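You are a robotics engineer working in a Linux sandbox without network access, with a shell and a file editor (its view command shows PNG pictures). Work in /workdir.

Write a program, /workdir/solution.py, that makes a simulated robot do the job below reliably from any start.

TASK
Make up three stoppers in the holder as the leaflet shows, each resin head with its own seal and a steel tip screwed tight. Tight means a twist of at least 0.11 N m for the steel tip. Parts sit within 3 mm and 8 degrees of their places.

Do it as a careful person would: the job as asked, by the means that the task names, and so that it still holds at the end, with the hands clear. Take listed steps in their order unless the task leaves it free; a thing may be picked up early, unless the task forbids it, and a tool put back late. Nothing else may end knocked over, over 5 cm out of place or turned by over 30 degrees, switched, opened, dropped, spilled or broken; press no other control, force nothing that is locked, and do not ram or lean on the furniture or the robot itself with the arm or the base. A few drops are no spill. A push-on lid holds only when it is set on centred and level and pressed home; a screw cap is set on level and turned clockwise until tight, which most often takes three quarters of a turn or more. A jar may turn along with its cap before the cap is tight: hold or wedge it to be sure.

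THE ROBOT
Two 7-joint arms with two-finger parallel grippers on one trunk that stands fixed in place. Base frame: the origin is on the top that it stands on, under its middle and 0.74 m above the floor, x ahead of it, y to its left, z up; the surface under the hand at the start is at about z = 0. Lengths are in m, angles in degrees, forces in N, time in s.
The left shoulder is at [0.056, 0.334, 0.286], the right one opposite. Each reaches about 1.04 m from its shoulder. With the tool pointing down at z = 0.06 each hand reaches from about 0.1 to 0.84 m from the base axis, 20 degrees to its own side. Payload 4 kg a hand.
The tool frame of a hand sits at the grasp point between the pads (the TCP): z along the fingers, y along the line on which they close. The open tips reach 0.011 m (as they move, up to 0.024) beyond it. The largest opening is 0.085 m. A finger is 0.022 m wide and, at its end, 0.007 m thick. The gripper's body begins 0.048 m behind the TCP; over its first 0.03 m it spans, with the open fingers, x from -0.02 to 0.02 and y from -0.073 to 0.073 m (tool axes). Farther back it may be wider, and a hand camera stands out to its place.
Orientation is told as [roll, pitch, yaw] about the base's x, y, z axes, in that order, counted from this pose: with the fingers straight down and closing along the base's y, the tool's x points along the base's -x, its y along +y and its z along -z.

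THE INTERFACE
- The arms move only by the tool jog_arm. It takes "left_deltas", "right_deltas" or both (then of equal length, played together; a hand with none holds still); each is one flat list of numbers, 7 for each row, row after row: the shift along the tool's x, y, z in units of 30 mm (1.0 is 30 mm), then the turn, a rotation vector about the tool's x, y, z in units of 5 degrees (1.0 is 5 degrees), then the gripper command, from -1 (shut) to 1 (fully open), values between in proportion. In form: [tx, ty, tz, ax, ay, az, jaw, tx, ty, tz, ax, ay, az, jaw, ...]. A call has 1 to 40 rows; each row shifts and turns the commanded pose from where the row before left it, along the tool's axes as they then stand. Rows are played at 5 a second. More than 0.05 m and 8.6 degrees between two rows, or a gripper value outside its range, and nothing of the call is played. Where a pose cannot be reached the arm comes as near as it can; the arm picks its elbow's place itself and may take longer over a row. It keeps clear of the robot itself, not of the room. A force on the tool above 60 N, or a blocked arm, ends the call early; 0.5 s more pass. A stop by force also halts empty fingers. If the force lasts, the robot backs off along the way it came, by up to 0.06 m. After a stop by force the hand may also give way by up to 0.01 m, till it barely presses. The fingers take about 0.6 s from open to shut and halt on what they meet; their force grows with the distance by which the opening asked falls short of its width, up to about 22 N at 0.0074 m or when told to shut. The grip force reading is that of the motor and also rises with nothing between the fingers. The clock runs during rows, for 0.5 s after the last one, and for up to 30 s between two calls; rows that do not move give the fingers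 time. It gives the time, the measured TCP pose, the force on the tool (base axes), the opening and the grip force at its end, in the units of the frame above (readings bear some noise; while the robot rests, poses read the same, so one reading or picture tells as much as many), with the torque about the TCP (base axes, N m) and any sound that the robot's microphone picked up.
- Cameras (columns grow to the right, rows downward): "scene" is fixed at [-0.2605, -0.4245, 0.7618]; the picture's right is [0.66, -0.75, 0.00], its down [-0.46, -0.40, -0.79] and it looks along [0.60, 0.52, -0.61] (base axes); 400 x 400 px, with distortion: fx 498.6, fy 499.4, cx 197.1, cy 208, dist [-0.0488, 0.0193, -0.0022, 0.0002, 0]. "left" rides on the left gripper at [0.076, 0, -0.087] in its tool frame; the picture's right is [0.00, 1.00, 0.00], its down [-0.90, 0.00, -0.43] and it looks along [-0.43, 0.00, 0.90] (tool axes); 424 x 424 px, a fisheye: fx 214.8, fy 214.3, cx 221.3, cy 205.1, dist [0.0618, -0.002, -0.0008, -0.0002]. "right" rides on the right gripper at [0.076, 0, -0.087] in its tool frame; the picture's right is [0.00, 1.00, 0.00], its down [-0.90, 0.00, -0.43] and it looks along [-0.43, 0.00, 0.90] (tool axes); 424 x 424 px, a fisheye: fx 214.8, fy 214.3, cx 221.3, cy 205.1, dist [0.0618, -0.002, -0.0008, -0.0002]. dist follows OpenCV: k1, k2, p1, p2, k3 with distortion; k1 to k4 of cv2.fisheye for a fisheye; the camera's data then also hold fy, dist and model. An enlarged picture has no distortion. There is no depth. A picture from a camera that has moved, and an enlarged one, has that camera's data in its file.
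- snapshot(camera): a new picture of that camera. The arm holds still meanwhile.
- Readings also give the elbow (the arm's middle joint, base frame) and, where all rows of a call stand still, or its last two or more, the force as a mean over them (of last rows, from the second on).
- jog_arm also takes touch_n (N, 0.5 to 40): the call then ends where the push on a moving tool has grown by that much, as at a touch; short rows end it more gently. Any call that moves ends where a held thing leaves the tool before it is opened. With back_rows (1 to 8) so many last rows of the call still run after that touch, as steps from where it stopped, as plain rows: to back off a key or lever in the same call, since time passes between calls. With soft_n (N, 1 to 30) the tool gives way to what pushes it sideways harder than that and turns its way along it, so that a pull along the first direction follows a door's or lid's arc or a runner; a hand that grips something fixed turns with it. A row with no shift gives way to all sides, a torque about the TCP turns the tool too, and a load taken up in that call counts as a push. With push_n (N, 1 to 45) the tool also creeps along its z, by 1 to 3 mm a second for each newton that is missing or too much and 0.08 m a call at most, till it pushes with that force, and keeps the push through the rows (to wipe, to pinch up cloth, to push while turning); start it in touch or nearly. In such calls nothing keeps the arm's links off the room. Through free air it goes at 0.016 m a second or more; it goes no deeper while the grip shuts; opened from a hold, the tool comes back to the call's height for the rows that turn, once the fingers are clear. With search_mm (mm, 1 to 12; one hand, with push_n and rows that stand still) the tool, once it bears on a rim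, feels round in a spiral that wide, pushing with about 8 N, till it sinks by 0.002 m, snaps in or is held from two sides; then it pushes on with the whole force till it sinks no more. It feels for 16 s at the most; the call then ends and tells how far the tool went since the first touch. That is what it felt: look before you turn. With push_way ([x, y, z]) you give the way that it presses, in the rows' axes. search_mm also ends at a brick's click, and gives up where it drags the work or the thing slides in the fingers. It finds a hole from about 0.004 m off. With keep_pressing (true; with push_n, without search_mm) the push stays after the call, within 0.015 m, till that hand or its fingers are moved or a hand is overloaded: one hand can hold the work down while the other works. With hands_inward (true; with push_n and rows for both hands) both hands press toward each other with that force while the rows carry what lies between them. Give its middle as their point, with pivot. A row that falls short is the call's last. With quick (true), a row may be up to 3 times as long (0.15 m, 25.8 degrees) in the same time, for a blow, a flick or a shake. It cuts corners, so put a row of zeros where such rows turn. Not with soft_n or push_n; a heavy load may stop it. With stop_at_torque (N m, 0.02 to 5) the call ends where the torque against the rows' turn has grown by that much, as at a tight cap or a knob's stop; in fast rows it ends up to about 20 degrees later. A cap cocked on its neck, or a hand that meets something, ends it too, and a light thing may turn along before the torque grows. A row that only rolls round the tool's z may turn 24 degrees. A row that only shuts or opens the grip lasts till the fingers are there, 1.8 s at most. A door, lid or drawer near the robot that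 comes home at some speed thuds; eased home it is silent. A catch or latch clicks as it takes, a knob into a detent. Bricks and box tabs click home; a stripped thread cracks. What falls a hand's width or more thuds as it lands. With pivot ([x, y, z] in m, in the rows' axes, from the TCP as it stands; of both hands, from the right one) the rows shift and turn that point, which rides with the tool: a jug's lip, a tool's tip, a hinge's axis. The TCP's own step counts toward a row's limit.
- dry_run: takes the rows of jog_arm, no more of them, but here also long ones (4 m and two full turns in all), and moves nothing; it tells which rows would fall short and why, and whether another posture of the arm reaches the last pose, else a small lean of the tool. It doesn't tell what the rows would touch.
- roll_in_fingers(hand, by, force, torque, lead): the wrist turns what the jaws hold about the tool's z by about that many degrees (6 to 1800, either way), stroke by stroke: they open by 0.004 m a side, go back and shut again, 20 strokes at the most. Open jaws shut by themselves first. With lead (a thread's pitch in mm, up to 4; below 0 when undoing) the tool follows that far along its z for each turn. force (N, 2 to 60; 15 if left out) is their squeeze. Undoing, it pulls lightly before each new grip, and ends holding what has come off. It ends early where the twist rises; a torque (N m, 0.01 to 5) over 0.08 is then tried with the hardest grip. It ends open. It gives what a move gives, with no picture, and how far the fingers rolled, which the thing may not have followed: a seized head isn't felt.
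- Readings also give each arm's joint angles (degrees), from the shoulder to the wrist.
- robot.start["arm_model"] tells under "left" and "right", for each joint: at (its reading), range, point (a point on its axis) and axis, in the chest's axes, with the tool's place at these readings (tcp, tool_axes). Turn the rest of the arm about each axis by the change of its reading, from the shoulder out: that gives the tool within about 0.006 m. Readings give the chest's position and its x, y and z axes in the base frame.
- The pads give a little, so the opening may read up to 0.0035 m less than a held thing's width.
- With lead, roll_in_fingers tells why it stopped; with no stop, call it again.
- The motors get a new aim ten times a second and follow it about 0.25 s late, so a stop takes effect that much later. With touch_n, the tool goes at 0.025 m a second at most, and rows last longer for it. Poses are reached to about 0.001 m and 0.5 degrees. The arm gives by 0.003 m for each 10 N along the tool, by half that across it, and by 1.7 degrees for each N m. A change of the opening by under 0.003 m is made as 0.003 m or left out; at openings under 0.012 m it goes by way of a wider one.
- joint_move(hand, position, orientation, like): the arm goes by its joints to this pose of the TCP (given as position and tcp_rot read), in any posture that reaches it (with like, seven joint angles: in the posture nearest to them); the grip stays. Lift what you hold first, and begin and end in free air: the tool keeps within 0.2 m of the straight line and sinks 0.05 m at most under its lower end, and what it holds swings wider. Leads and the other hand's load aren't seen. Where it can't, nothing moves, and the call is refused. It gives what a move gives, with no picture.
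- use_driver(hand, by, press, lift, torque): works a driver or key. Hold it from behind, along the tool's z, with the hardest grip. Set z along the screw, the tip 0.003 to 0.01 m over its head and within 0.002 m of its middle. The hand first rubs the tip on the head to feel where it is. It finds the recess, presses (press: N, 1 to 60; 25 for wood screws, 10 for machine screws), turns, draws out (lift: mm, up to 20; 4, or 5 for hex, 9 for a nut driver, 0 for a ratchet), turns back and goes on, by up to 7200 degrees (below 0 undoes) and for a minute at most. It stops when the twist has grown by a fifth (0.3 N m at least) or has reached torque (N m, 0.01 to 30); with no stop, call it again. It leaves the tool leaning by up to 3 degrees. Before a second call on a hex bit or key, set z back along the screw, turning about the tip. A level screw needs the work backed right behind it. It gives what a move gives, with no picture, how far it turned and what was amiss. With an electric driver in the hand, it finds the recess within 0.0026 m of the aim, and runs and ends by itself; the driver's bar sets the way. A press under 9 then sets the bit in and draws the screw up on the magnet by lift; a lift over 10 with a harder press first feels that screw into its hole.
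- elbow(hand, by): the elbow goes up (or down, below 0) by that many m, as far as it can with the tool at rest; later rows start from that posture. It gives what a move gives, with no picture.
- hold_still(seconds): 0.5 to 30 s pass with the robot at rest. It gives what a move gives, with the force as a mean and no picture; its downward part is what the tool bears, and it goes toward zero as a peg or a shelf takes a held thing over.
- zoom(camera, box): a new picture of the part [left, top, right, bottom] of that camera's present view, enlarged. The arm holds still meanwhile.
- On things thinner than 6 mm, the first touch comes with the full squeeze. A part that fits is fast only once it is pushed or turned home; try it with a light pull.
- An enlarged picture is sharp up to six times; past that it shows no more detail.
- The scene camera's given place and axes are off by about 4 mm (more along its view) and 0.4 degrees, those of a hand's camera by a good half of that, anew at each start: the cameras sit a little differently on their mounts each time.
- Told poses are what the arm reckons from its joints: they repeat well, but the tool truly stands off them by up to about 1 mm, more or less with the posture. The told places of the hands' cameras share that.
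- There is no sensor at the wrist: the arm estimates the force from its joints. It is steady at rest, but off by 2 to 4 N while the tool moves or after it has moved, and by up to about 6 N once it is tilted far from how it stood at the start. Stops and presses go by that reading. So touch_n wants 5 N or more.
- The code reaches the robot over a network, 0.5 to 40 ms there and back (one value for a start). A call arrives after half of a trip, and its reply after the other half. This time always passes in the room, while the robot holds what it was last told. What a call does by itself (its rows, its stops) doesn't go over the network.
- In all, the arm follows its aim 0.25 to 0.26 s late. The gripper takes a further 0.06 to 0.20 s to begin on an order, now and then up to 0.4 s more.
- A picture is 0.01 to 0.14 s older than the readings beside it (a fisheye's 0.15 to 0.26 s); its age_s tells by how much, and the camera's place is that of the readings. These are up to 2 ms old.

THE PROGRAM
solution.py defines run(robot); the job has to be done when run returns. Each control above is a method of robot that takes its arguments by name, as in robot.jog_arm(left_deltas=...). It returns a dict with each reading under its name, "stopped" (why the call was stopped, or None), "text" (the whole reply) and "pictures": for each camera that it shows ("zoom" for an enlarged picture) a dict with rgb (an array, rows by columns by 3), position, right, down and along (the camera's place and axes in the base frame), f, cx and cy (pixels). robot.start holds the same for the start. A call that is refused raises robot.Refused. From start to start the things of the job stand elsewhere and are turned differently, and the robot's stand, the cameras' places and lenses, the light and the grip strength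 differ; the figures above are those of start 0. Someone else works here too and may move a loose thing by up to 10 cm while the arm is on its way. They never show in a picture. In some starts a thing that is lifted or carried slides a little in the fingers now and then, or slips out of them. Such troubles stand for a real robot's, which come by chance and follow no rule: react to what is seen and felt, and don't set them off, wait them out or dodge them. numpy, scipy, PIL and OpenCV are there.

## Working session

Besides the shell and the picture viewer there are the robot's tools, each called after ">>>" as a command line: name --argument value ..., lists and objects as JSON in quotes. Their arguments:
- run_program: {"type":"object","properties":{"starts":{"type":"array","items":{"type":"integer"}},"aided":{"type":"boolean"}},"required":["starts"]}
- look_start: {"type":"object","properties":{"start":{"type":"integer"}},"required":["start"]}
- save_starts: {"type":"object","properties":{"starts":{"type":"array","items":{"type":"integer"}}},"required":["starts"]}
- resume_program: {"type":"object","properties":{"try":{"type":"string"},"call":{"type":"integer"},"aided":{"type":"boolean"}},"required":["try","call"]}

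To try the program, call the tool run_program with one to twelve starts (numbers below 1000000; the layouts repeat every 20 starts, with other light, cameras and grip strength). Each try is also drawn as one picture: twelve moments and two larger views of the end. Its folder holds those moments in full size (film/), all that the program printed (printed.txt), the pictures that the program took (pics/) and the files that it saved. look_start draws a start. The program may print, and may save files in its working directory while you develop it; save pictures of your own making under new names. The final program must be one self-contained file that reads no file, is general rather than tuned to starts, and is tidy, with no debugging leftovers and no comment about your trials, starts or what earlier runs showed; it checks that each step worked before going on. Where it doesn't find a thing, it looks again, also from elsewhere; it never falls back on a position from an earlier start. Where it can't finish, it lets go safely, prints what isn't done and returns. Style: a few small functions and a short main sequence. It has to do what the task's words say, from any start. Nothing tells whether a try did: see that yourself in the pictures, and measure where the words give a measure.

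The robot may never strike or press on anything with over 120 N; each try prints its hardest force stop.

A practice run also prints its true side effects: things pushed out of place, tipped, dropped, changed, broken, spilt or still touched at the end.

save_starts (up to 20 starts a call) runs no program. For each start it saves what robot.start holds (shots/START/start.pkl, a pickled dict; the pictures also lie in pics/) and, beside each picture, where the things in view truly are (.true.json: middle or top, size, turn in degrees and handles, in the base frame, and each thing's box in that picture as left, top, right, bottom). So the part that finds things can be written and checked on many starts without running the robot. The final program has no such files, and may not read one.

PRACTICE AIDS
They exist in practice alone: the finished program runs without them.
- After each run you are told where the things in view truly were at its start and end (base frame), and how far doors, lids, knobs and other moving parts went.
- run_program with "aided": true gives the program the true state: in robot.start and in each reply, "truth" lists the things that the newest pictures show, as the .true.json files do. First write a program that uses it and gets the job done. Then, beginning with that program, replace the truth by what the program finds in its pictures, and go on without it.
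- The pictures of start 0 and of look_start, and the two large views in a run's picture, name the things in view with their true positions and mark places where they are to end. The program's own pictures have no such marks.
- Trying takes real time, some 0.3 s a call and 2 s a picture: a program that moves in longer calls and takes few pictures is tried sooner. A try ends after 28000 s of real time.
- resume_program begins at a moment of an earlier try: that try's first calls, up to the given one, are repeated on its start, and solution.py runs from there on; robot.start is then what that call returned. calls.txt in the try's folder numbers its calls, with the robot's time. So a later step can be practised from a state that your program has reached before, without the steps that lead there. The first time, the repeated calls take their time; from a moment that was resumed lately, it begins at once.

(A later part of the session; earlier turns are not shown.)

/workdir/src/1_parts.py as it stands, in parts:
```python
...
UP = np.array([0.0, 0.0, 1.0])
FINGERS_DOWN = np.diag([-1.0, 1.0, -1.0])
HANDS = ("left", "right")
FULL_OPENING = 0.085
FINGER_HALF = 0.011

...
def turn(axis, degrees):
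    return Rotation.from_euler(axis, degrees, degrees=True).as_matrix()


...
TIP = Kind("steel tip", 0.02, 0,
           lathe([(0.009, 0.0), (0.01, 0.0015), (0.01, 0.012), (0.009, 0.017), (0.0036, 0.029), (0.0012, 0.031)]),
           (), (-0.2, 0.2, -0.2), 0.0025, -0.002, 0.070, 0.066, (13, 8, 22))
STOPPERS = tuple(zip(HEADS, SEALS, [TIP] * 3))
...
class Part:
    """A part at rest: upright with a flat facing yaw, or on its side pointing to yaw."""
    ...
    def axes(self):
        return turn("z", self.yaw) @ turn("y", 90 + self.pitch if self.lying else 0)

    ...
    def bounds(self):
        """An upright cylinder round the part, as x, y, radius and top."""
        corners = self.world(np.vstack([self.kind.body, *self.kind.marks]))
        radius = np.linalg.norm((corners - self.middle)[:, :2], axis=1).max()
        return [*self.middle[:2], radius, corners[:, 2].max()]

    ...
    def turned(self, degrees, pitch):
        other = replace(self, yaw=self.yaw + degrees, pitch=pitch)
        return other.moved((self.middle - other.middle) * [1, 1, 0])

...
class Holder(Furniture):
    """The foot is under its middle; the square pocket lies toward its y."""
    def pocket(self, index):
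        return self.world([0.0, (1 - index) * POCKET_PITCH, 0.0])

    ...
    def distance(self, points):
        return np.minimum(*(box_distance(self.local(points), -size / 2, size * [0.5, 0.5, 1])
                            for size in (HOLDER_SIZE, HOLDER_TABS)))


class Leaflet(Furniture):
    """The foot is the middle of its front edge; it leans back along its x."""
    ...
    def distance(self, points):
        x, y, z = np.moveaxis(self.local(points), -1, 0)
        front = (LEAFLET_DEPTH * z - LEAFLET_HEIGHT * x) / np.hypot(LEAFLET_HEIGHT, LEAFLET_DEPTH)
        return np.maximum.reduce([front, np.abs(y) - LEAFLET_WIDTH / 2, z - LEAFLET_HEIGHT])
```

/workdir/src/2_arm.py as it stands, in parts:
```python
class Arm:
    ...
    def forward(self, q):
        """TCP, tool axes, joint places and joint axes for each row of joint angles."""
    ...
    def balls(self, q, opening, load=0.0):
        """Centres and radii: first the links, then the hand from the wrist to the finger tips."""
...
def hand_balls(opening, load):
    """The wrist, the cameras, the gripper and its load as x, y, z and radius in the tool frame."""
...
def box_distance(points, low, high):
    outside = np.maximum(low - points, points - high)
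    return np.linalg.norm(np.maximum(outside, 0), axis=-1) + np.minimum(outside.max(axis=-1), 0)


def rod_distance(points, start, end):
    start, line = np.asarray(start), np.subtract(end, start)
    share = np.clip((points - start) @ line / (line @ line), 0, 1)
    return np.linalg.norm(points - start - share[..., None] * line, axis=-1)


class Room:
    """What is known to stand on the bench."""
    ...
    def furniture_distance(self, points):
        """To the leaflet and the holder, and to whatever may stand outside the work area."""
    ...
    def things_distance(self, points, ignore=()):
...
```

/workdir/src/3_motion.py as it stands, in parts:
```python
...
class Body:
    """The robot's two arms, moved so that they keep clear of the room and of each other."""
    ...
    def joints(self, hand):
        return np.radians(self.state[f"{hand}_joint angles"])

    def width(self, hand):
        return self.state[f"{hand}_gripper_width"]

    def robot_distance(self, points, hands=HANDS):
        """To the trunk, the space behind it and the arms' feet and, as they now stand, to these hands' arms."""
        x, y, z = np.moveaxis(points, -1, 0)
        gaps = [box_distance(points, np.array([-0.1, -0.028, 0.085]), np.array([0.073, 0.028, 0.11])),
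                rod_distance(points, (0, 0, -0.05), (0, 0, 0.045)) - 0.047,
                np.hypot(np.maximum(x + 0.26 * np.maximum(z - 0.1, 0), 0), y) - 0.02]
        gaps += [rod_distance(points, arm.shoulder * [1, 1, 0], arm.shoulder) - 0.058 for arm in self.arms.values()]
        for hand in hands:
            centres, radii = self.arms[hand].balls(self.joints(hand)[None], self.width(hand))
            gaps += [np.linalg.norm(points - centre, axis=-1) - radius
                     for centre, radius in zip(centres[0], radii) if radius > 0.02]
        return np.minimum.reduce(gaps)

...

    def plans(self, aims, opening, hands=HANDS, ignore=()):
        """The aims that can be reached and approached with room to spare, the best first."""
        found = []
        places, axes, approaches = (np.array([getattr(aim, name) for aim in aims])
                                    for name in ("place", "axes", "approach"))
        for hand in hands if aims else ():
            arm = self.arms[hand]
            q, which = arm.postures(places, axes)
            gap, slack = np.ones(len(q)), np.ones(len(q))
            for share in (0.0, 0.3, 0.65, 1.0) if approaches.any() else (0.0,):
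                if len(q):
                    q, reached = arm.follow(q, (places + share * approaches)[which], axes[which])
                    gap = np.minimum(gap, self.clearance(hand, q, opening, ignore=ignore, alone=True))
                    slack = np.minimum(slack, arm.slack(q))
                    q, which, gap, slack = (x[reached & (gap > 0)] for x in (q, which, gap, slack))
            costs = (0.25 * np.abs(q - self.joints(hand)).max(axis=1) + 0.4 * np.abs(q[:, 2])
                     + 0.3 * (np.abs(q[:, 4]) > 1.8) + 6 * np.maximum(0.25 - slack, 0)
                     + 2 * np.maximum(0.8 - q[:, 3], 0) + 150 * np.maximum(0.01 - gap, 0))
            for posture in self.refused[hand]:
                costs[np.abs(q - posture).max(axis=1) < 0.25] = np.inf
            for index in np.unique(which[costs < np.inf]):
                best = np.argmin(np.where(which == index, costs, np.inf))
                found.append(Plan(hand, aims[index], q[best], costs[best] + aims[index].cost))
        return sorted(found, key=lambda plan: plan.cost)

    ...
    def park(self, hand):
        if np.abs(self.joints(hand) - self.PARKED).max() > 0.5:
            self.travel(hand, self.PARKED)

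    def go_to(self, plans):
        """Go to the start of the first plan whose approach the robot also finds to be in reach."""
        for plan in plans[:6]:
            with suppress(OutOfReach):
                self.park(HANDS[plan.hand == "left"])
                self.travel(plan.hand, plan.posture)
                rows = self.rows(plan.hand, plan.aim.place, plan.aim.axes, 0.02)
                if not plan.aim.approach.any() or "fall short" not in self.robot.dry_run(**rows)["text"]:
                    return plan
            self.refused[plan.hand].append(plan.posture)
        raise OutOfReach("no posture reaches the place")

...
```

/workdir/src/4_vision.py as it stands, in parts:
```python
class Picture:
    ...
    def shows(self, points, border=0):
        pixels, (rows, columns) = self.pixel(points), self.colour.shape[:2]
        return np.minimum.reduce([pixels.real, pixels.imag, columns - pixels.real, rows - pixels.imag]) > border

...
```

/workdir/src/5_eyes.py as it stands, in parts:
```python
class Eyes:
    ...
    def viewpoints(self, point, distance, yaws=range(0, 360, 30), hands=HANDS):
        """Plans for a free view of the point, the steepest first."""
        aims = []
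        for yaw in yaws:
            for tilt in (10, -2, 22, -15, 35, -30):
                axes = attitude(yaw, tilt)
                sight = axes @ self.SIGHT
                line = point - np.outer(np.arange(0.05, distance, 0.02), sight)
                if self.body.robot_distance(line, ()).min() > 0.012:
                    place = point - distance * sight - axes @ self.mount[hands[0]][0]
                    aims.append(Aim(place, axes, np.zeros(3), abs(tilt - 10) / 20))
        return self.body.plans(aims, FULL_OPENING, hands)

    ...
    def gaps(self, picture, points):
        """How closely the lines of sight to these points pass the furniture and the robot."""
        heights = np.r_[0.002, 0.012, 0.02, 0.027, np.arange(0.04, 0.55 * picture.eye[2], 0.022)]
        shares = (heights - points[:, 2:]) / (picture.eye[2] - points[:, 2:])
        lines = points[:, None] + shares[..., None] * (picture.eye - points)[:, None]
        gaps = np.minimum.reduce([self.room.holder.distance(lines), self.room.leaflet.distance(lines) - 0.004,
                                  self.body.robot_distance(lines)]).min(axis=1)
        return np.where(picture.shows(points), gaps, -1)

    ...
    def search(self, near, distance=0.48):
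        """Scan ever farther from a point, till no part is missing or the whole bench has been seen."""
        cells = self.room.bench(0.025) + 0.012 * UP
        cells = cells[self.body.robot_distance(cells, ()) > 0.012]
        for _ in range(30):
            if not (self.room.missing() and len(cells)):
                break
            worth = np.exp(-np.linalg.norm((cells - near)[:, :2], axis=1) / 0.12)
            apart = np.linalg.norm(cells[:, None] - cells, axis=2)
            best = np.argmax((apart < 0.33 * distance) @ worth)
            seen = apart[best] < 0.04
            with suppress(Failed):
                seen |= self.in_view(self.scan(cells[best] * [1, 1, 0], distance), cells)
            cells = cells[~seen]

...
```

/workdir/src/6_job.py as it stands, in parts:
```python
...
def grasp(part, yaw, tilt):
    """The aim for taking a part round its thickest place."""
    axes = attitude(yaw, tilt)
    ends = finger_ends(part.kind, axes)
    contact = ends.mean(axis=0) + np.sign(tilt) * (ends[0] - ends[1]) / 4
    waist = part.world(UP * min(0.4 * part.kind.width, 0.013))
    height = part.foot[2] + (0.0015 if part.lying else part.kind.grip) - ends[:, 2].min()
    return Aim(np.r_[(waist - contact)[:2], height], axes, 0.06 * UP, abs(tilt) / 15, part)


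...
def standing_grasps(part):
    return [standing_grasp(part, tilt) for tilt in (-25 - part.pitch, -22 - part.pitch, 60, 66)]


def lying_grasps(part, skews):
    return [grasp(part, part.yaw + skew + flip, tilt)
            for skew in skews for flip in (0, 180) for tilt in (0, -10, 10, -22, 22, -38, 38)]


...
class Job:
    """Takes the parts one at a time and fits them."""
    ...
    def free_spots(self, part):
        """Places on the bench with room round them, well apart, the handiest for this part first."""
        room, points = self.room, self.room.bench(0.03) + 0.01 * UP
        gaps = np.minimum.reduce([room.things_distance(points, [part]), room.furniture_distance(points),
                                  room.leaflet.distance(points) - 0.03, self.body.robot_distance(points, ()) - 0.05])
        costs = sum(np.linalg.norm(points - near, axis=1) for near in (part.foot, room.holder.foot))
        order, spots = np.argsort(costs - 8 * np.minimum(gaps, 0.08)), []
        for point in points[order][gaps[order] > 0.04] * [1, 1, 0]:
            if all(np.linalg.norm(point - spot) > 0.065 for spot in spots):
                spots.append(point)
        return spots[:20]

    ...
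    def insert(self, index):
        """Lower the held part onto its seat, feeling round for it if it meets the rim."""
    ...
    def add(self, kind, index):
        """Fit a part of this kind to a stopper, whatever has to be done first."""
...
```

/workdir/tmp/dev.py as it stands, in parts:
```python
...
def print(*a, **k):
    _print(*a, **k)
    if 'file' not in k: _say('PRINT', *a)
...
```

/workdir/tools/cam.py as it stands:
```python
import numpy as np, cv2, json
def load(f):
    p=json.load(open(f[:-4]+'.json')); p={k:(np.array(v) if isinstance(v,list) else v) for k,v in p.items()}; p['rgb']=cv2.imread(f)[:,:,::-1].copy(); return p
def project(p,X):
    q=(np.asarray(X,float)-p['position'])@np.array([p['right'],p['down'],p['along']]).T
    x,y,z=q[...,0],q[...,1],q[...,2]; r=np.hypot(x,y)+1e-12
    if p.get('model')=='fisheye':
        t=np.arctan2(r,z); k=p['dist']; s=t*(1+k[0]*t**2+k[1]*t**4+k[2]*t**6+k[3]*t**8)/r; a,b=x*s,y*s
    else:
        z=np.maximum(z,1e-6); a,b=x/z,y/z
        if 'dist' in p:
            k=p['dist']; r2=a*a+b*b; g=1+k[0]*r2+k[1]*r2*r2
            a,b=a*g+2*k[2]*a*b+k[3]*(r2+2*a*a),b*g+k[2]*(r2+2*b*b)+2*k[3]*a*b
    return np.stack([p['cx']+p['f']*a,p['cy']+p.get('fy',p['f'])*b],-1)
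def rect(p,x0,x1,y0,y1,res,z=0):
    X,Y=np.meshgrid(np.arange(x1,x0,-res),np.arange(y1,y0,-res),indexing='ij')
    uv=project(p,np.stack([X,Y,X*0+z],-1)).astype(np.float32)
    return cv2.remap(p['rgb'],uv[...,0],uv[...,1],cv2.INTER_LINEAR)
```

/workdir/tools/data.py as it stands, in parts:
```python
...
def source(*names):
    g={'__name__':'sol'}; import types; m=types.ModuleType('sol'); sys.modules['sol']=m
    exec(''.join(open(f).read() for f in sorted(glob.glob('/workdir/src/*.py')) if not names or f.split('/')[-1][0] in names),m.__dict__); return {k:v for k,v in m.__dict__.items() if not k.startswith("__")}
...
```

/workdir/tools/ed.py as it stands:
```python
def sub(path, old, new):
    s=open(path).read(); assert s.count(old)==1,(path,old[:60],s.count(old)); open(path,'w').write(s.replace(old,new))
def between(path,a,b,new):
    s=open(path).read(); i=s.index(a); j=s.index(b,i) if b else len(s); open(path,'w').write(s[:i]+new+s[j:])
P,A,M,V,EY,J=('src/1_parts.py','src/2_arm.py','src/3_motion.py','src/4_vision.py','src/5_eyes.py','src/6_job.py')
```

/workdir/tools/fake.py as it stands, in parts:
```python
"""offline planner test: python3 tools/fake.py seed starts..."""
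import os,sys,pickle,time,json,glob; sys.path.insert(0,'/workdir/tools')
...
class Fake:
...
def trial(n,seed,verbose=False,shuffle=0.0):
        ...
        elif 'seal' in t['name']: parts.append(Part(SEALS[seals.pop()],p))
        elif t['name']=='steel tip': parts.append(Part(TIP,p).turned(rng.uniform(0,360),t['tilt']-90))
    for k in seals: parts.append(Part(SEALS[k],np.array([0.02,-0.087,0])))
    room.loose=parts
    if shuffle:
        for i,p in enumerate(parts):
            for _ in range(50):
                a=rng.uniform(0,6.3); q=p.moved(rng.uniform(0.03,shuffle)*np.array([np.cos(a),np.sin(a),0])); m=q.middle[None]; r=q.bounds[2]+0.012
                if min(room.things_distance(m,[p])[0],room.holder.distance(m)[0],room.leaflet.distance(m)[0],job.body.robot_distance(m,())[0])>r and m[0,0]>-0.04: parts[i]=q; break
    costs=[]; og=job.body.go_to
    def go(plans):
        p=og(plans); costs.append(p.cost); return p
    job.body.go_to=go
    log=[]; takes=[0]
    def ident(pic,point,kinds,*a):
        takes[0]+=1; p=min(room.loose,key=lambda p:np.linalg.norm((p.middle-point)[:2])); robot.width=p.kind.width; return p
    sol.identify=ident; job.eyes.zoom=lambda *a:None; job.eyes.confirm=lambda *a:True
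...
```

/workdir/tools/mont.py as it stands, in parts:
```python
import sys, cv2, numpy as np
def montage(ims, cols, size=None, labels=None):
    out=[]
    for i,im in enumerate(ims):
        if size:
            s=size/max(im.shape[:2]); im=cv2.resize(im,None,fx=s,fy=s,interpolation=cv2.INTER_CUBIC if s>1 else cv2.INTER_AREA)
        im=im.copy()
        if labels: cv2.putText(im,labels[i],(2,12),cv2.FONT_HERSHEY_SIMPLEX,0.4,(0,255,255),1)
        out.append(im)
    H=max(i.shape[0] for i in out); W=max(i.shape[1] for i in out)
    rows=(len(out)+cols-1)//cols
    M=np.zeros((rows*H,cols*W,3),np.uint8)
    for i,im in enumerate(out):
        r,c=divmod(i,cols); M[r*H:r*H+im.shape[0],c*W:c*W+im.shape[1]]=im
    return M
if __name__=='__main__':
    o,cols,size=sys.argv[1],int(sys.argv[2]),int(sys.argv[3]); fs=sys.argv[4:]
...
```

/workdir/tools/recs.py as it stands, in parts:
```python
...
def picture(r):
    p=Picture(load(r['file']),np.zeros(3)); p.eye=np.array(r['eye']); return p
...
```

```bash
cd /workdir && for r in 019_start7 019_start18 019_start17; do echo == $r; grep -B7 "slipped" runs/$r/log.txt | grep -v -e SCAN -e PRINT | sed -e 's/stopped in row [0-9]* (.* hand): the force on the tool changed.*/TOUCH/' -e 's/cpu.*//' | cut -c1-175; done
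```

```text
== 019_start7
[173] IDENTIFY at [120.0, -61.5, 0.0] -> steel tip [119.6, -60.8, 9.3] yaw 12 pitch 8 score 0.59 TRUE steel tip [120.0, -61.0, 9.0] 13.0 98 
[174] jog_arm right {'touch_n': 7} t=289 [116.1, -60.6, 26.4] [0, -22, -168] w 30.8 F [-0.8, 0.9, 0.7]  
[175] jog_arm right  t=290 [116.1, -60.8, 26.6] [0, -22, -168] w 19.3 F [-0.7, 0.1, 1.6]  
[176] jog_arm right  t=292 [117.3, -61.9, 87.5] [0, -22, -168] w 19.3 F [0.6, -0.4, -0.3]  
[177] joint_move right  t=294 [172.4, -63.5, 113.3] [1, -18, -122] w 19.3 F [-0.3, 0.3, -1.5]  
[178] joint_move right  t=296 [152.1, -73.3, 87.0] [0, -22, -100] w 19.3 F [-0.3, -0.1, -1.5]  
[180] jog_arm right {'touch_n': 5} t=297 [152.3, -73.0, 71.7] [0, -22, -100] w 0.0 F [0.8, -0.5, -1.3] stopped in row 6 (right hand): the held thing left the tool; the command
--
[195] joint_move left  t=328 [327.8, 166.6, 147.8] [2, -32, 104] w 85.1 F [0.5, -1.0, -2.0]  
[196] joint_move left  t=330 [161.6, -37.7, 87.4] [0, -30, 78] w 85.1 F [0.0, 0.1, -1.8]  
[198] jog_arm left  t=331 [161.9, -37.1, 86.9] [0, -30, 78] w 32.0 F [0.1, 0.1, -2.0]  
[199] IDENTIFY at [162.3, -33.3, 0.0] -> steel tip [161.1, -31.3, 9.0] yaw 263 pitch 13 score 0.56 TRUE steel tip [162.0, -32.0, 9.0] 138.0 99 
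[200] jog_arm left {'touch_n': 7} t=336 [160.1, -34.9, 28.0] [0, -30, 83] w 32.0 F [0.2, -1.1, -1.1]  
[201] jog_arm left  t=337 [160.1, -34.9, 28.1] [0, -30, 83] w 19.6 F [-0.1, -1.1, -0.3]  
[202] jog_arm left  t=338 [161.0, -36.5, 65.0] [0, -30, 83] w 0.0 F [-0.7, -0.3, -1.2] stopped in row 6 (left hand): the held thing left the tool; the commanded pose is now th
--
[255] joint_move right  t=539 [214.3, -189.0, 80.8] [0, 66, -53] w 32.0 F [-1.1, 1.3, 1.0]  
[257] jog_arm right  t=540 [214.5, -188.9, 81.2] [0, 66, -53] w 32.0 F [-1.2, 1.1, 1.1]  
[258] IDENTIFY at [208.3, -180.8, 0.0] -> steel tip [209.1, -181.3, 9.3] yaw 305 pitch 8 score 0.58 TRUE steel tip [208.0, -182.0, 9.0] -7.0 103 
[259] jog_arm right {'touch_n': 7} t=545 [215.1, -189.7, 21.7] [-1, 66, -56] w 32.0 F [0.4, 1.4, 0.9]  
[260] jog_arm right  t=546 [215.1, -189.7, 21.9] [-1, 66, -56] w 19.6 F [0.3, 1.6, 1.7]  
[261] jog_arm right  t=548 [213.6, -188.8, 80.8] [-1, 66, -56] w 19.6 F [0.8, 1.7, 1.3]  
[262] joint_move right  t=551 [150.9, -178.5, 103.2] [60, 39, 45] w 0.0 F [0.3, -0.1, 1.4] stopped (right hand): the held thing left the tool; the commanded pose is now the me
--
[336] jog_arm right  t=791 [229.7, 198.9, 87.4] [0, -30, 60] w 32.0 F [-1.3, 1.6, 0.7]  
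[337] IDENTIFY at [232.1, 202.4, 0.0] -> steel tip [230.5, 204.7, 9.0] yaw 244 pitch 13 score 0.51 TRUE steel tip [229.0, 205.0, 9.0] 167.0 99 
[338] jog_arm right {'touch_n': 7} t=796 [228.8, 200.7, 26.6] [0, -30, 63] w 32.0 F [0.7, 2.0, 1.5]  
[339] jog_arm right  t=797 [228.7, 201.0, 27.7] [0, -30, 64] w 19.3 F [0.5, 1.3, 1.1]  
[340] jog_arm right  t=800 [230.2, 198.6, 86.9] [0, -30, 64] w 19.3 F [-0.4, 2.8, 1.6]  
[341] joint_move REFUSED it found no way there; nothing moved right [66.0, 44.0, 4.0, 107.0, 76.0, -28.0, 49.0] from [78.6, 35.7, 4.6, 114.1, 70.7, 3.5, 98.1]
[342] joint_move right  t=804 [200.1, 229.6, 113.3] [40, -10, 3] w 9.5 F [-0.5, 1.7, 1.8]  
--
[373] joint_move left  t=869 [287.3, 229.6, 92.2] [-2, 16, -55] w 35.3 F [0.7, -1.3, -0.7]  
[374] joint_move left  t=871 [299.6, 215.9, 86.1] [0, 0, -45] w 35.3 F [-0.6, 0.2, -0.1]  
[376] jog_arm left  t=872 [299.7, 215.9, 86.1] [0, 0, -45] w 32.0 F [-0.4, 0.1, -0.1]  
[377] IDENTIFY at [299.8, 215.7, 0.0] -> steel tip [298.6, 217.2, 15.5] yaw 0 pitch None score 0.37 TRUE steel tip [299.0, 215.0, 16.0] -145.0 0 
[378] jog_arm left {'touch_n': 7} t=877 [298.2, 217.5, 24.6] [0, 0, -45] w 32.0 F [0.0, 0.2, 0.1]  
[379] jog_arm left  t=878 [298.1, 217.6, 24.4] [0, 0, -45] w 19.6 F [0.1, 0.1, 0.1]  
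[380] jog_arm left  t=879 [299.2, 216.3, 63.9] [0, 0, -45] w 0.0 F [0.0, 0.6, -0.8] stopped in row 6 (left hand): the held thing left the tool; the commanded pose is now the m
== 019_start18
[134] IDENTIFY at [332.5, -432.8, 0.0] -> black seal [332.5, -433.3, 11.0] yaw 0 pitch None score 0.78 TRUE ribbed seal [331.0, -434.0, 11.0] -165.0 0 
[135] jog_arm right {'touch_n': 7} t=237 [332.6, -433.1, 26.0] [0, 0, 165] w 34.0 F [-1.2, -2.0, 0.9]  
[136] jog_arm right  t=238 [332.6, -433.1, 26.0] [0, 0, 165] w 21.2 F [-1.3, -2.0, 0.6]  
[137] jog_arm right  t=240 [332.1, -433.4, 88.5] [0, 0, 165] w 21.2 F [-1.6, -1.8, -0.5]  
[138] joint_move right  t=242 [379.2, -322.8, 109.0] [1, 0, 176] w 21.2 F [-1.8, -2.6, -0.8]  
[139] joint_move right  t=244 [376.2, -191.1, 133.0] [2, 0, -172] w 21.2 F [-1.4, -2.7, -0.5]  
[140] joint_move right  t=245 [334.9, -147.2, 132.4] [1, 0, -163] w 0.0 F [-1.1, -0.8, -0.4] stopped (right hand): the held thing left the tool; the commanded pose is now the 
--
[148] IDENTIFY at [356.6, -180.5, 0.0] -> black seal [357.1, -181.0, 11.5] yaw 91 pitch 0 score 0.65 TRUE ribbed seal [356.0, -181.0, 11.0] -179.0 90 
[149] jog_arm right {'touch_n': 7} t=261 [356.7, -170.9, 27.2] [0, -25, -89] w 34.0 F [1.1, -1.5, 1.3]  
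[150] jog_arm right  t=262 [356.6, -170.8, 27.1] [0, -25, -89] w 21.2 F [1.3, -1.4, 1.1]  
[151] jog_arm right  t=264 [356.6, -171.1, 87.2] [0, -25, -89] w 21.2 F [1.1, -0.1, -0.6]  
[152] joint_move right  t=269 [304.2, -69.6, 166.2] [-6, -23, -54] w 21.2 F [1.4, -1.6, 0.3]  
[153] joint_move right  t=270 [209.6, -95.9, 147.4] [-22, -20, -29] w 21.2 F [1.5, -1.7, 0.5]  
[154] joint_move right  t=273 [184.4, -113.5, 113.3] [-41, 12, 8] w 0.0 F [1.1, -1.3, 1.2] stopped (right hand): the held thing left the tool; the commanded pose is now the me
--
[345] joint_move left  t=810 [438.6, -19.0, 182.2] [-2, -12, 0] w 32.4 F [0.3, 1.1, 0.3]  
[346] joint_move left  t=812 [289.9, -397.3, 87.1] [0, -30, -60] w 32.4 F [0.6, 1.2, -0.7]  
[348] jog_arm left  t=813 [290.2, -397.0, 87.3] [0, -30, -60] w 32.4 F [0.6, 1.6, -1.0]  
[349] IDENTIFY at [292.3, -401.2, 0.0] -> steel tip [289.8, -400.2, 9.3] yaw 120 pitch 8 score 0.59 TRUE steel tip [291.0, -400.0, 9.0] 70.0 103 
[350] jog_arm left {'touch_n': 7} t=818 [287.2, -396.3, 27.9] [0, -30, -60] w 32.4 F [-0.2, -0.6, 0.1]  
[351] jog_arm left  t=819 [287.6, -396.3, 27.6] [0, -30, -60] w 19.6 F [0.0, 0.2, -1.5]  
[352] jog_arm left  t=821 [289.1, -396.4, 88.0] [0, -30, -60] w 0.0 F [0.9, 0.7, -1.8] stopped in row 8 (left hand): the held thing left the tool; the commanded pose is now th
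== 019_start17
[301] PUT_DOWN steel tip [367.0, -407.4, 9.3] yaw 300 pitch 8 tilt -0 
[302] joint_move right  t=687 [369.0, -410.9, 87.3] [0, -30, 120] w 35.7 F [-0.5, 0.6, -3.2]  
[304] jog_arm right  t=688 [368.9, -410.8, 87.2] [0, -30, 120] w 32.4 F [-0.6, 0.5, -3.3]  
[305] IDENTIFY at [367.0, -407.4, 0.0] -> steel tip [368.0, -406.9, 9.0] yaw 302 pitch 13 score 0.69 TRUE steel tip [368.0, -408.0, 9.0] -8.0 103 
[306] jog_arm right {'touch_n': 7} t=693 [370.6, -410.1, 27.4] [0, -30, 121] w 32.4 F [1.5, 1.3, 0.8]  
[307] jog_arm right  t=694 [370.7, -410.1, 27.5] [0, -30, 122] w 19.6 F [2.1, 0.4, 1.2]  
[308] jog_arm right  t=696 [369.0, -409.8, 87.3] [0, -30, 122] w 0.0 F [0.3, -0.5, -2.1] stopped in row 8 (right hand): the held thing left the tool; the commanded pose is now
```

```bash
cd /workdir && cat > tools/grips.py <<'EOF'
"""list every grasp in dev logs with its outcome: python3 tools/grips.py runs/019_*"""
import sys,re
for r in sys.argv[1:]:
    L=open(r+'/log.txt').read().split('\n'); out=[]
    for i,l in enumerate(L):
        m=re.search(r'IDENTIFY at .* -> (.*?) \[(.*?)\] yaw (\S+) pitch (\S+)',l)
        if not m or i+2>=len(L) or "touch_n': 7" not in L[i+1]: continue
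        j=i+1
        while 'touch_n' in L[j]: j+=1
        g=re.search(r'\[([-\d., ]+)\] \[([-\d, ]+)\] w (\S+)',L[j]); z=float(g[1].split(',')[2]); tilt=int(g[2].split(',')[1])
        res='?'
        for k in range(j,len(L)):
            if 'slipped' in L[k]: res='SLIP%d'%(k-j-1); break
            if 'PUT_DOWN' in L[k] or 'INSERT' in L[k]: res=''; break
            if 'PRINT' in L[k]: res='X'; break
        out.append(f"{m[1].split()[-1][0]}{'L' if m[4]!='None' else ''}{tilt}@{z:.0f}{res and ':'+res}")
    print(r[5:],' '.join(out))
EOF
python3 tools/grips.py runs/014_* runs/019_*
```

```text
014_start17 h0@37 h0@37 h0@37 s-15@29
014_start18 h28@40 h0@37 h0@36 s0@27 s0@26 s15@29 tL0@25:SLIP2 tL-30@28 t0@26
014_start2 h0@36 h0@37 h0@37 s15@28 s0@26 s0@26 tL0@24:SLIP2 tL-30@27 t0@25 tL-33@26 t0@26 tL-10@27 tL0@25 tL-35@27:SLIP13 tL66@21 t0@25
014_start8 h0@36 h0@37 h-15@39 s0@27 s0@26 s0@26 tL-22@27 tL-22@26
019_start1 h0@38 h0@38 h0@37 s-15@30 s0@27 s60@25 s28@30 tL0@24 tL-35@27 t0@25 tL0@24 tL-33@27 t0@26 tL0@24 tL-38@27 t0@24
019_start10 h0@36 h0@36 h0@36 s-15@29 s-15@29 s0@27 tL-10@26 tL0@25 tL-30@27 t0@25 tL-33@26 t0@26 tL-30@28 t0@26
019_start11 h0@38 h0@38 h0@36 s0@27 s0@26 s0@26 tL-35@26 t0@25 tL0@25 tL-30@26 t0@26 tL60@22 t0@25Traceback (most recent call last):
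  File "/workdir/tools/grips.py", line 10, in <module>
    g=re.search(r'\[([-\d., ]+)\] \[([-\d, ]+)\] w (\S+)',L[j]); z=float(g[1].split(',')[2]); tilt=int(g[2].split(',')[1])
                                                                         ~^^^
TypeError: 'NoneType' object is not subscriptable
```

```bash
cd /workdir && sed -i 's/        g=re.search(\(.*\),L\[j\]); z=/        g=re.search(\1,L[j])\n        if not g: continue\n        z=/' tools/grips.py && python3 tools/grips.py runs/019_start1[78] runs/019_start[3-8]
```

```text
019_start17 h0@36 h0@36 h0@37 s-15@28 s45@29 s28@29 s15@29 tL0@24 tL-30@27 t0@25 tL0@25 tL0@24 tL-30@28:SLIP1 t0@26
019_start18 h-28@40 h0@37 h0@37 s0@26:SLIP4 sL-25@27:SLIP4 s0@27 s15@28 s15@28 tL0@24 tL-33@28 t0@25 tL0@25 tL-35@28 t0@24 tL-10@26 tL-30@28:SLIP1 tL-44@26 t0@25
019_start3 h0@38 h0@37 h0@36 s0@27 s0@26 s0@26 tL0@25 tL-35@27 t0@26 tL0@24 tL-35@28 t0@26 tL60@22 t0@25
019_start4 h-15@40 h0@36 h0@37 s60@24 s15@28 s0@26 s-15@30 tL-35@28 t0@25 tL0@25 tL-30@27 t0@25 tL0@25 tL60@23 t0@25
019_start6 h0@37 h0@37 h0@37 s0@27 s0@27 s0@27 tL-35@29 t0@26 tL0@25 tL-38@27 t0@26 tL0@25 tL-35@26 t0@25
019_start7 h0@37 h0@37 h0@37 s0@27 s0@28 s0@26 tL-22@27:SLIP4 tL-30@28:SLIP1 tL-30@27 t0@25 tL66@22:SLIP2 tL-30@27 t0@25 tL0@24 tL-30@28:SLIP3 tL-33@28 t0@24:SLIP1 t0@25
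019_start8 h0@37 h0@37 h-15@39 s0@26:X s0@26 s0@27 s0@27 tL-35@28 t0@26 tL-22@27 tL0@25 tL-35@27 t0@25
```

```bash
cd /workdir && grep -v -e jog_arm -e IDENTIFY runs/019_start8/log.txt | grep -e REFUSED -e PRINT -e PUT_DOWN -e dry_run -e ADD | cut -c1-250 | head -50
```

```text
[82] ADD DONE square head 0 cpu 0.5
[100] ADD DONE six-sided head 1 cpu 0.5
[116] ADD DONE eight-sided head 2 cpu 0.7
[138] PRINT Trying again: the black seal did not go down onto its seat.
[145] PUT_DOWN black seal [130.1, -165.6, 11.0] yaw 40 pitch None tilt 0 cpu 0.1
[159] ADD DONE black seal 0 cpu 2.7
[174] ADD DONE white seal 1 cpu 0.8
[191] ADD DONE red seal 2 cpu 0.7
[216] PUT_DOWN steel tip [190.1, 134.4, 15.5] yaw 340 pitch None tilt -35 cpu 0.7
[235] ADD DONE steel tip 0 cpu 4.0
[258] PUT_DOWN steel tip [88.3, -145.5, 9.3] yaw 220 pitch 8 tilt -22 cpu 0.0
[259] joint_move REFUSED it found no way there; nothing moved left [100.0, 54.0, -0.0, 72.0, 21.0, 81.0, 32.0] from [95.1, 36.5, -7.5, 106.7, 41.8, 41.3, 65.9]
[259] PRINT Trying again: no posture reaches the place.
[260] joint_move REFUSED it found no way there; nothing moved left [88.0, 57.0, -24.0, 71.0, 37.0, 87.0, 20.0] from [95.1, 36.5, -7.5, 106.7, 41.8, 41.3, 65.9]
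[260] PRINT Trying again: no posture reaches the place.
[262] joint_move REFUSED it found no way there; nothing moved left [78.0, 65.0, -51.0, 70.0, 55.0, 99.0, 9.0] from [86.6, 50.8, -28.8, 88.4, 48.2, 70.2, 37.5]
[262] PRINT Trying again: no posture reaches the place.
[269] joint_move REFUSED it found no way there; nothing moved left [100.0, 54.0, -0.0, 72.0, -159.0, -81.0, -148.0] from [92.5, 50.6, -22.1, 85.1, -139.2, -61.0, -127.8]
[269] PRINT Trying again: no posture reaches the place.
[270] joint_move REFUSED it found no way there; nothing moved left [89.0, 57.0, -24.0, 71.0, -143.0, -87.0, -160.0] from [92.5, 50.6, -22.1, 85.1, -139.2, -61.0, -127.8]
[270] PRINT Trying again: no posture reaches the place.
[271] joint_move REFUSED it found no way there; nothing moved left [78.0, 65.0, -51.0, 70.0, -125.0, -99.0, -171.0] from [92.5, 50.6, -22.1, 85.1, -139.2, -61.0, -127.8]
[271] PRINT Trying again: no posture reaches the place.
[277] joint_move REFUSED it found no way there; nothing moved left [72.0, 76.0, -74.0, 70.0, 72.0, 114.0, 1.0] from [78.4, 69.2, -60.2, 73.7, 21.9, 73.0, -25.4]
[277] PRINT Trying again: no posture reaches the place.
[296] PUT_DOWN steel tip [85.0, -135.6, 9.0] yaw 180 pitch 13 tilt -0 cpu 0.0
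[312] PUT_DOWN steel tip [40.1, -165.6, 15.5] yaw 160 pitch None tilt -35 cpu 0.3
[333] ADD DONE steel tip 1 cpu 10.3
[333] PRINT Trying again: the steel tip can't be taken where it lies.
[338] PRINT Trying again: the steel tip can't be taken where it lies.
[367] PRINT Trying again: the steel tip can't be taken where it lies.
[369] joint_move REFUSED it found no way there; nothing moved right [84.0, 30.0, -0.0, 64.0, -9.0, 82.0, 67.0] from [45.4, 10.9, -1.8, 88.1, -9.4, 78.4, 74.5]
[371] joint_move REFUSED it found no way there; nothing moved right [88.0, 24.0, -0.0, 74.0, -6.0, 74.0, 33.0] from [60.6, 12.2, -4.4, 84.3, -4.3, 79.5, 60.4]
[373] joint_move REFUSED it found no way there; nothing moved right [95.0, 22.0, -0.0, 77.0, 1.0, 71.0, -5.0] from [84.1, 11.6, -5.4, 78.7, -10.0, 69.3, 21.1]
[379] joint_move REFUSED it found no way there; nothing moved left [-125.0, -44.0, 43.0, 119.0, 21.0, 102.0, 131.0] from [-113.2, -5.1, 6.3, 120.2, 0.7, 60.0, 89.0]
[401] PRINT Trying again: the steel tip can't be taken where it lies.
[432] PRINT Trying again: the steel tip can't be taken where it lies.
[433] joint_move REFUSED it found no way there; nothing moved right [100.0, 32.0, 32.0, 65.0, -26.0, 86.0, 79.0] from [66.3, -12.6, -0.8, 115.3, -10.3, 76.2, 85.4]
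[434] joint_move REFUSED it found no way there; nothing moved right [111.0, 26.0, 37.0, 75.0, -23.0, 77.0, 46.0] from [66.3, -12.6, -0.8, 115.3, -10.3, 76.2, 85.4]
[461] PRINT Trying again: the steel tip can't be taken where it lies.
[496] PRINT Trying again: the steel tip can't be taken where it lies.
[501] PRINT Trying again: the steel tip can't be taken where it lies.
[527] PRINT Trying again: the steel tip can't be taken where it lies.
[529] joint_move REFUSED it found no way there; nothing moved right [68.0, 34.0, -31.0, 63.0, 9.0, 82.0, 55.0] from [38.0, 12.5, -16.9, 87.7, -0.5, 78.3, 68.4]
[556] PRINT Trying again: the steel tip can't be taken where it lies.
[577] PRINT Trying again: the steel tip can't be taken where it lies.
[603] PRINT Trying again: the steel tip can't be taken where it lies.
[631] PRINT Trying again: the steel tip can't be taken where it lies.
[657] PRINT Trying again: the steel tip can't be taken where it lies.
[677] PRINT Trying again: the steel tip can't be taken where it lies.
```

```bash
cd /workdir && cat tools/data.py | head -30; cat > tmp/r1.py <<'EOF'
import sys,re,glob,pickle; sys.path.insert(0,'/workdir/tools')
import numpy as np
from data import source
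source(); from sol import *
np.set_printoptions(precision=3,suppress=True,linewidth=200)
class R: pass
r=R(); r.start=pickle.load(open('shots/8/start.pkl','rb')); b=Body(r,Room())
seen=set()
for f in sorted(glob.glob('runs/019_*/log.txt')):
    for l in open(f):
        m=re.search(r'REFUSED (.*?); nothing moved (\w+) (\[.*?\]) from (\[.*?\])',l)
        if not m or (m[2],m[3]) in seen: continue
        seen.add((m[2],m[3])); q=np.radians([eval(m[3])]); arm=b.arms[m[2]]
        tcp,tool,pts,_=arm.forward(q); c,rad=arm.balls(q,0.03); d=b.robot_distance(c[0,3:],())-rad[3:]; k=d.argmin()
        print(f[9:-8],m[1][9:22],m[2],m[3],'tcp',tcp[0],'wrist',pts[0,5],'elbow',pts[0,3],'gap %.3f ball %d'%(d[k],k+3),c[0,k+3])
EOF
python3 tmp/r1.py
```

```text
import json,glob,numpy as np,cv2,sys
sys.path.insert(0,'/workdir/tools')
from cam import load
from mont import montage
def source(*names):
    g={'__name__':'sol'}; import types; m=types.ModuleType('sol'); sys.modules['sol']=m
    exec(''.join(open(f).read() for f in sorted(glob.glob('/workdir/src/*.py')) if not names or f.split('/')[-1][0] in names),m.__dict__); return {k:v for k,v in m.__dict__.items() if not k.startswith("__")}
def shots(runs):
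    for r in runs:
        d=json.load(open(r+'/log.json'))
        for f,l in zip(sorted(glob.glob(r+'/pics/*zoom.png')),d['log']):
            yield r,f,l,d
start11 no way there left [87.0, 43.0, -2.0, 105.0, 82.0, 29.0, 58.0] tcp [ 0.218 -0.244  0.083] wrist [ 0.072 -0.123  0.327] elbow [0.08  0.044 0.594] gap 0.049 ball 31 [ 0.161 -0.25   0.135]
start17 no way there left [80.0, 80.0, 70.0, 4.0, 97.0, -105.0, 116.0] tcp [ 0.137 -0.363  0.095] wrist [ 0.214 -0.38   0.394] elbow [ 0.142 -0.077  0.353] gap 0.008 ball 13 [ 0.164 -0.369  0.199]
start17 no way there left [79.0, 80.0, 45.0, 3.0, 122.0, -104.0, 116.0] tcp [ 0.138 -0.363  0.093] wrist [ 0.213 -0.381  0.393] elbow [ 0.146 -0.076  0.354] gap 0.009 ball 13 [ 0.164 -0.369  0.198]
start17 no way there left [80.0, 81.0, 70.0, 3.0, -83.0, 105.0, -64.0] tcp [ 0.133 -0.361  0.084] wrist [ 0.209 -0.383  0.383] elbow [ 0.142 -0.078  0.346] gap 0.004 ball 13 [ 0.159 -0.369  0.189]
start17 no way there left [100.0, 34.0, -0.0, 80.0, 2.0, 56.0, -11.0] tcp [-0.032 -0.239  0.202] wrist [-0.032 -0.184  0.507] elbow [0.025 0.097 0.635] gap 0.020 ball 15 [-0.032 -0.298  0.314]
start17 no way there left [105.0, 38.0, -0.0, 73.0, 8.0, 62.0, -49.0] tcp [-0.057 -0.25   0.2  ] wrist [-0.084 -0.203  0.505] elbow [-0.002  0.078  0.617] gap 0.013 ball 15 [-0.027 -0.301  0.312]
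start17 no way there left [97.0, 48.0, -26.0, 59.0, 29.0, 78.0, -92.0] tcp [-0.083 -0.262  0.194] wrist [-0.129 -0.242  0.5  ] elbow [0.028 0.021 0.569] gap 0.018 ball 15 [-0.031 -0.294  0.306]
start18 no way there right [46.0, 51.0, 86.0, 122.0, -32.0, 95.0, -109.0] tcp [ 0.241 -0.293  0.173] wrist [ 0.41  -0.366  0.421] elbow [ 0.298 -0.1    0.546] gap 0.086 ball 15 [ 0.23  -0.331  0.293]
start4 no way there left [84.0, 39.0, -0.0, 70.0, 9.0, 76.0, -117.0] tcp [ 0.162 -0.198  0.206] wrist [ 0.118 -0.229  0.51 ] elbow [0.093 0.067 0.613] gap 0.054 ball 13 [ 0.146 -0.209  0.312]
start7 no way there right [66.0, 44.0, 4.0, 107.0, 76.0, -28.0, 49.0] tcp [0.217 0.273 0.085] wrist [0.259 0.068 0.313] elbow [ 0.184 -0.065  0.588] gap 0.084 ball 22 [0.213 0.276 0.14 ]
start8 no way there left [100.0, 54.0, -0.0, 72.0, 21.0, 81.0, 32.0] tcp [ 0.086 -0.148  0.089] wrist [-0.044 -0.255  0.348] elbow [ 0.006 -0.006  0.533] gap 0.018 ball 32 [ 0.001 -0.255  0.184]
start8 no way there left [88.0, 57.0, -24.0, 71.0, 37.0, 87.0, 20.0] tcp [ 0.087 -0.15   0.086] wrist [-0.04  -0.257  0.347] elbow [ 0.078 -0.021  0.517] gap 0.014 ball 32 [ 0.004 -0.257  0.183]
start8 no way there left [78.0, 65.0, -51.0, 70.0, 55.0, 99.0, 9.0] tcp [ 0.081 -0.151  0.088] wrist [-0.046 -0.258  0.35 ] elbow [ 0.147 -0.039  0.468] gap 0.018 ball 32 [-0.003 -0.258  0.185]
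start8 no way there left [100.0, 54.0, -0.0, 72.0, -159.0, -81.0, -148.0] tcp [ 0.086 -0.148  0.089] wrist [-0.044 -0.255  0.348] elbow [ 0.006 -0.006  0.533] gap 0.018 ball 32 [ 0.001 -0.255  0.185]
start8 no way there left [89.0, 57.0, -24.0, 71.0, -143.0, -87.0, -160.0] tcp [ 0.079 -0.151  0.086] wrist [-0.05  -0.256  0.347] elbow [ 0.072 -0.021  0.517] gap 0.021 ball 32 [-0.006 -0.257  0.183]
start8 no way there left [78.0, 65.0, -51.0, 70.0, -125.0, -99.0, -171.0] tcp [ 0.081 -0.151  0.088] wrist [-0.046 -0.258  0.35 ] elbow [ 0.147 -0.039  0.468] gap 0.017 ball 32 [-0.002 -0.258  0.185]
start8 no way there left [72.0, 76.0, -74.0, 70.0, 72.0, 114.0, 1.0] tcp [ 0.093 -0.147  0.089] wrist [-0.039 -0.258  0.347] elbow [ 0.195 -0.054  0.394] gap 0.013 ball 32 [ 0.008 -0.256  0.183]
start8 no way there right [84.0, 30.0, -0.0, 64.0, -9.0, 82.0, 67.0] tcp [0.068 0.218 0.323] wrist [0.114 0.191 0.628] elbow [ 0.088 -0.121  0.65 ] gap 0.034 ball 19 [0.075 0.241 0.319]
start8 no way there right [88.0, 24.0, -0.0, 74.0, -6.0, 74.0, 33.0] tcp [0.046 0.197 0.322] wrist [0.076 0.152 0.627] elbow [ 0.072 -0.159  0.67 ] gap 0.059 ball 19 [0.063 0.212 0.316]
start8 no way there right [95.0, 22.0, -0.0, 77.0, 1.0, 71.0, -5.0] tcp [0.018 0.19  0.322] wrist [0.018 0.136 0.627] elbow [ 0.052 -0.172  0.676] gap 0.076 ball 17 [0.038 0.199 0.306]
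start8 no way there left [-125.0, -44.0, 43.0, 119.0, 21.0, 102.0, 131.0] tcp [-0.029  0.218  0.32 ] wrist [-0.075  0.192  0.624] elbow [0.22  0.089 0.591] gap 0.070 ball 25 [-0.032  0.239  0.304]
start8 no way there right [100.0, 32.0, 32.0, 65.0, -26.0, 86.0, 79.0] tcp [0.075 0.216 0.319] wrist [0.122 0.193 0.624] elbow [ 0.027 -0.106  0.641] gap 0.036 ball 21 [0.09  0.238 0.332]
start8 no way there right [111.0, 26.0, 37.0, 75.0, -23.0, 77.0, 46.0] tcp [0.043 0.198 0.323] wrist [0.072 0.152 0.628] elbow [-0.001 -0.152  0.662] gap 0.058 ball 19 [0.061 0.214 0.318]
start8 no way there right [68.0, 34.0, -31.0, 63.0, 9.0, 82.0, 55.0] tcp [0.073 0.219 0.317] wrist [0.117 0.196 0.622] elbow [ 0.153 -0.117  0.636] gap 0.032 ball 21 [0.089 0.241 0.33 ]
```

```bash
cd /workdir && cat > tmp/e2.py <<'EOF'
import sys; sys.path.insert(0,'tools')
from ed import *
between(M,'''    def robot_distance(''','''    def plans(''','''    def trunk_distance(self, points):
        """To the trunk, the space behind it and the arms' feet."""
        x, y, z = np.moveaxis(points, -1, 0)
        gaps = [box_distance(points, np.array([-0.1, -0.028, 0.085]), np.array([0.073, 0.028, 0.11])),
                rod_distance(points, (0, 0, -0.05), (0, 0, 0.045)) - 0.047,
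                np.hypot(np.maximum(x + 0.26 * np.maximum(z - 0.1, 0), 0), y) - 0.02]
        gaps += [rod_distance(points, arm.shoulder * [1, 1, 0], arm.shoulder) - 0.058 for arm in self.arms.values()]
        return np.minimum.reduce(gaps)

    def arm_distance(self, points, hand, parked=False):
        """To an arm as it now stands, or as it does when parked."""
        centres, radii = self.arms[hand].balls((self.PARKED if parked else self.joints(hand))[None], self.width(hand))
        return np.minimum.reduce([np.linalg.norm(points - centre, axis=-1) - radius
                                  for centre, radius in zip(centres[0], radii) if radius > 0.02])

    def clearance(self, hand, q, opening, load=0.0, ignore=(), parked=False):
        """For each posture the least gap, to the room and (less a margin) to the robot."""
        centres, radii = self.arms[hand].balls(q, opening, load)
        room = np.minimum(self.room.furniture_distance(centres), self.room.things_distance(centres, ignore))
        bench = centres[..., 2] - radii + np.where(radii < 0.02, 0.01, -0.005)
        robot = np.minimum(self.trunk_distance(centres[:, 3:]) - 0.008,
                           self.arm_distance(centres[:, 3:], OTHER[hand], parked) - 0.03)
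        own = np.linalg.norm(centres[:, :5, None] - centres[:, None, 10:], axis=-1) - radii[:5, None] - radii[10:]
        return np.minimum.reduce([gap.reshape(len(q), -1).min(axis=1)
                                  for gap in (room - radii, bench, robot - radii[3:], own - 0.008)])

''')
sub(M,'ignore=ignore, alone=True','ignore=ignore, parked=True')
sub(M,'self.park(HANDS[plan.hand == "left"])','self.park(OTHER[plan.hand])')
sub(P,'''HANDS = ("left", "right")
''','''HANDS = ("left", "right")
OTHER = {"left": "right", "right": "left"}
''')
sub(EY,'self.body.robot_distance(line, ())','self.body.trunk_distance(line)')
sub(EY,'self.body.robot_distance(cells, ())','self.body.trunk_distance(cells)')
sub(EY,'''        gaps = np.minimum.reduce([self.room.holder.distance(lines), self.room.leaflet.distance(lines) - 0.004,
                                  self.body.robot_distance(lines)]).min(axis=1)
        return np.where(picture.shows(points), gaps, -1)''','''        gaps = [self.room.holder.distance(lines), self.room.leaflet.distance(lines) - 0.004,
                self.body.trunk_distance(lines), *(self.body.arm_distance(lines, hand) for hand in HANDS)]
        return np.where(picture.shows(points), np.min(gaps, axis=(0, 2)), -1)''')
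sub(J,'self.body.robot_distance(points, ())','self.body.trunk_distance(points)')
sub(J,'(0.0015 if part.lying','(0.0004 if part.lying')
sub(P,'0.0025, -0.002, 0.070','0.0025, -0.0028, 0.070')
sub('tools/fake.py','job.body.robot_distance(m,())','job.body.trunk_distance(m)')
EOF
python3 tmp/e2.py; cat > tmp/r2.py <<'EOF'
import sys,re,glob,pickle; sys.path.insert(0,'/workdir/tools')
import numpy as np
from fake import *
np.set_printoptions(precision=3,suppress=True,linewidth=200)
job=Job(Fake(8)); b=job.body; room=job.room
for f in sorted(glob.glob('runs/019_*/log.txt')):
    for l in open(f):
        m=re.search(r'REFUSED (.*?); nothing moved (\w+) (\[.*?\]) from (\[.*?\])',l)
        if not m: continue
        q=np.radians([eval(m[3])]); c,rad=b.arms[m[2]].balls(q,0.03); print('%.3f'%(b.arm_distance(c[0,3:],OTHER[m[2]],True)-rad[3:]).min(),end=' ')
room.holder=Holder(np.array([0.22,-0.075,0]),0.0); room.leaflet=Leaflet(np.array([0.466,-0.136,0])-turn('z',13)@[0.0965,0,0],13)
for i,ks in enumerate(STOPPERS):
    for k in ks[:3 if i<2 else 2]: room.fitted[i].append(Part(k,room.holder.pocket(i)+k.seat*UP))
for yaw in (84,-96):
    part=Part(TIP,np.array([0.165,-0.041,0])).turned(yaw,8); room.loose=[part]
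    for name,aims,op in (('stand',standing_grasps(part),.032),('0',lying_grasps(part,[0]),.032),('15',lying_grasps(part,[-15,15,-30,30]),.038),('60',lying_grasps(part,[-60,60,90]),2*part.bounds[2]+0.008)):
        pl=b.plans(aims,op,ignore=[part]); print('\n',name,op,len(pl),[(p.hand,round(p.cost,1)) for p in pl[:4]],end='')
        if name=='60':
            for a in aims:
                h=hand_balls(op,0); c=a.place+h[:,:3]@a.axes.T
                g=[room.furniture_distance(c)-h[:,3],room.things_distance(c,[part])-h[:,3],b.trunk_distance(c)-h[:,3]-.008]
                print('\n',np.round(Rotation.from_matrix(a.axes@FINGERS_DOWN).as_euler('xyz',degrees=True)),[(round(x.min()*1000),x.argmin()) for x in g],end='') if min(x.min() for x in g)>-0.006 else 0
EOF
python3 tmp/r2.py
```

```text
0.069 0.023 0.023 0.022 0.002 0.002 0.007 0.351 -0.008 0.119 0.008 0.004 0.008 0.008 0.011 0.007 0.002 -0.009 0.006 0.005 0.303 -0.012 0.007 -0.016 
 stand 0.032 0 []
 0 0.032 0 []
 15 0.038 0 []
 60 0.04379174223076558 10 [('left', np.float64(2.0)), ('right', np.float64(2.2)), ('left', np.float64(2.3)), ('right', np.float64(2.4))]
 [ 0.  0. 24.] [(-5, np.int64(18)), (-2, np.int64(20)), (23, np.int64(5))]
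 [  0. -22.  24.] [(-3, np.int64(18)), (12, np.int64(18)), (15, np.int64(13))]
 [ -0. -38.  24.] [(0, np.int64(16)), (16, np.int64(16)), (-5, np.int64(13))]
 [   0.    0. -156.] [(-5, np.int64(9)), (-2, np.int64(12)), (41, np.int64(21))]
 [   0.   22. -156.] [(-3, np.int64(9)), (12, np.int64(9)), (15, np.int64(21))]
 [   0.   38. -156.] [(0, np.int64(7)), (16, np.int64(7)), (-5, np.int64(21))]
 [  0.   0. 174.] [(3, np.int64(19)), (7, np.int64(5)), (45, np.int64(3))]
 [  0. -10. 174.] [(3, np.int64(19)), (2, np.int64(20)), (62, np.int64(3))]
 [  0.  10. 174.] [(1, np.int64(17)), (12, np.int64(20)), (28, np.int64(3))]
 [  0.  22. 174.] [(5, np.int64(15)), (22, np.int64(17)), (2, np.int64(3))]
 [ 0. 10. -6.] [(3, np.int64(11)), (2, np.int64(12)), (9, np.int64(5))]
 stand 0.032 0 []
 0 0.032 0 []
 15 0.038 0 []
 60 0.04379174223076558 8 [('left', np.float64(2.2)), ('right', np.float64(2.2)), ('right', np.float64(2.3)), ('left', np.float64(2.4))]
 [   0.   22. -156.] [(-5, np.int64(9)), (11, np.int64(12)), (9, np.int64(3))]
 [  0. -22.  24.] [(-5, np.int64(18)), (11, np.int64(20)), (9, np.int64(3))]
 [ 0. 10. -6.] [(2, np.int64(11)), (2, np.int64(12)), (8, np.int64(5))]
 [  0.   0. 174.] [(2, np.int64(19)), (7, np.int64(20)), (44, np.int64(3))]
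 [  0. -10. 174.] [(2, np.int64(19)), (2, np.int64(20)), (61, np.int64(3))]
 [  0.  10. 174.] [(0, np.int64(17)), (12, np.int64(19)), (28, np.int64(3))]
 [  0.  22. 174.] [(3, np.int64(15)), (17, np.int64(15)), (1, np.int64(3))]
```

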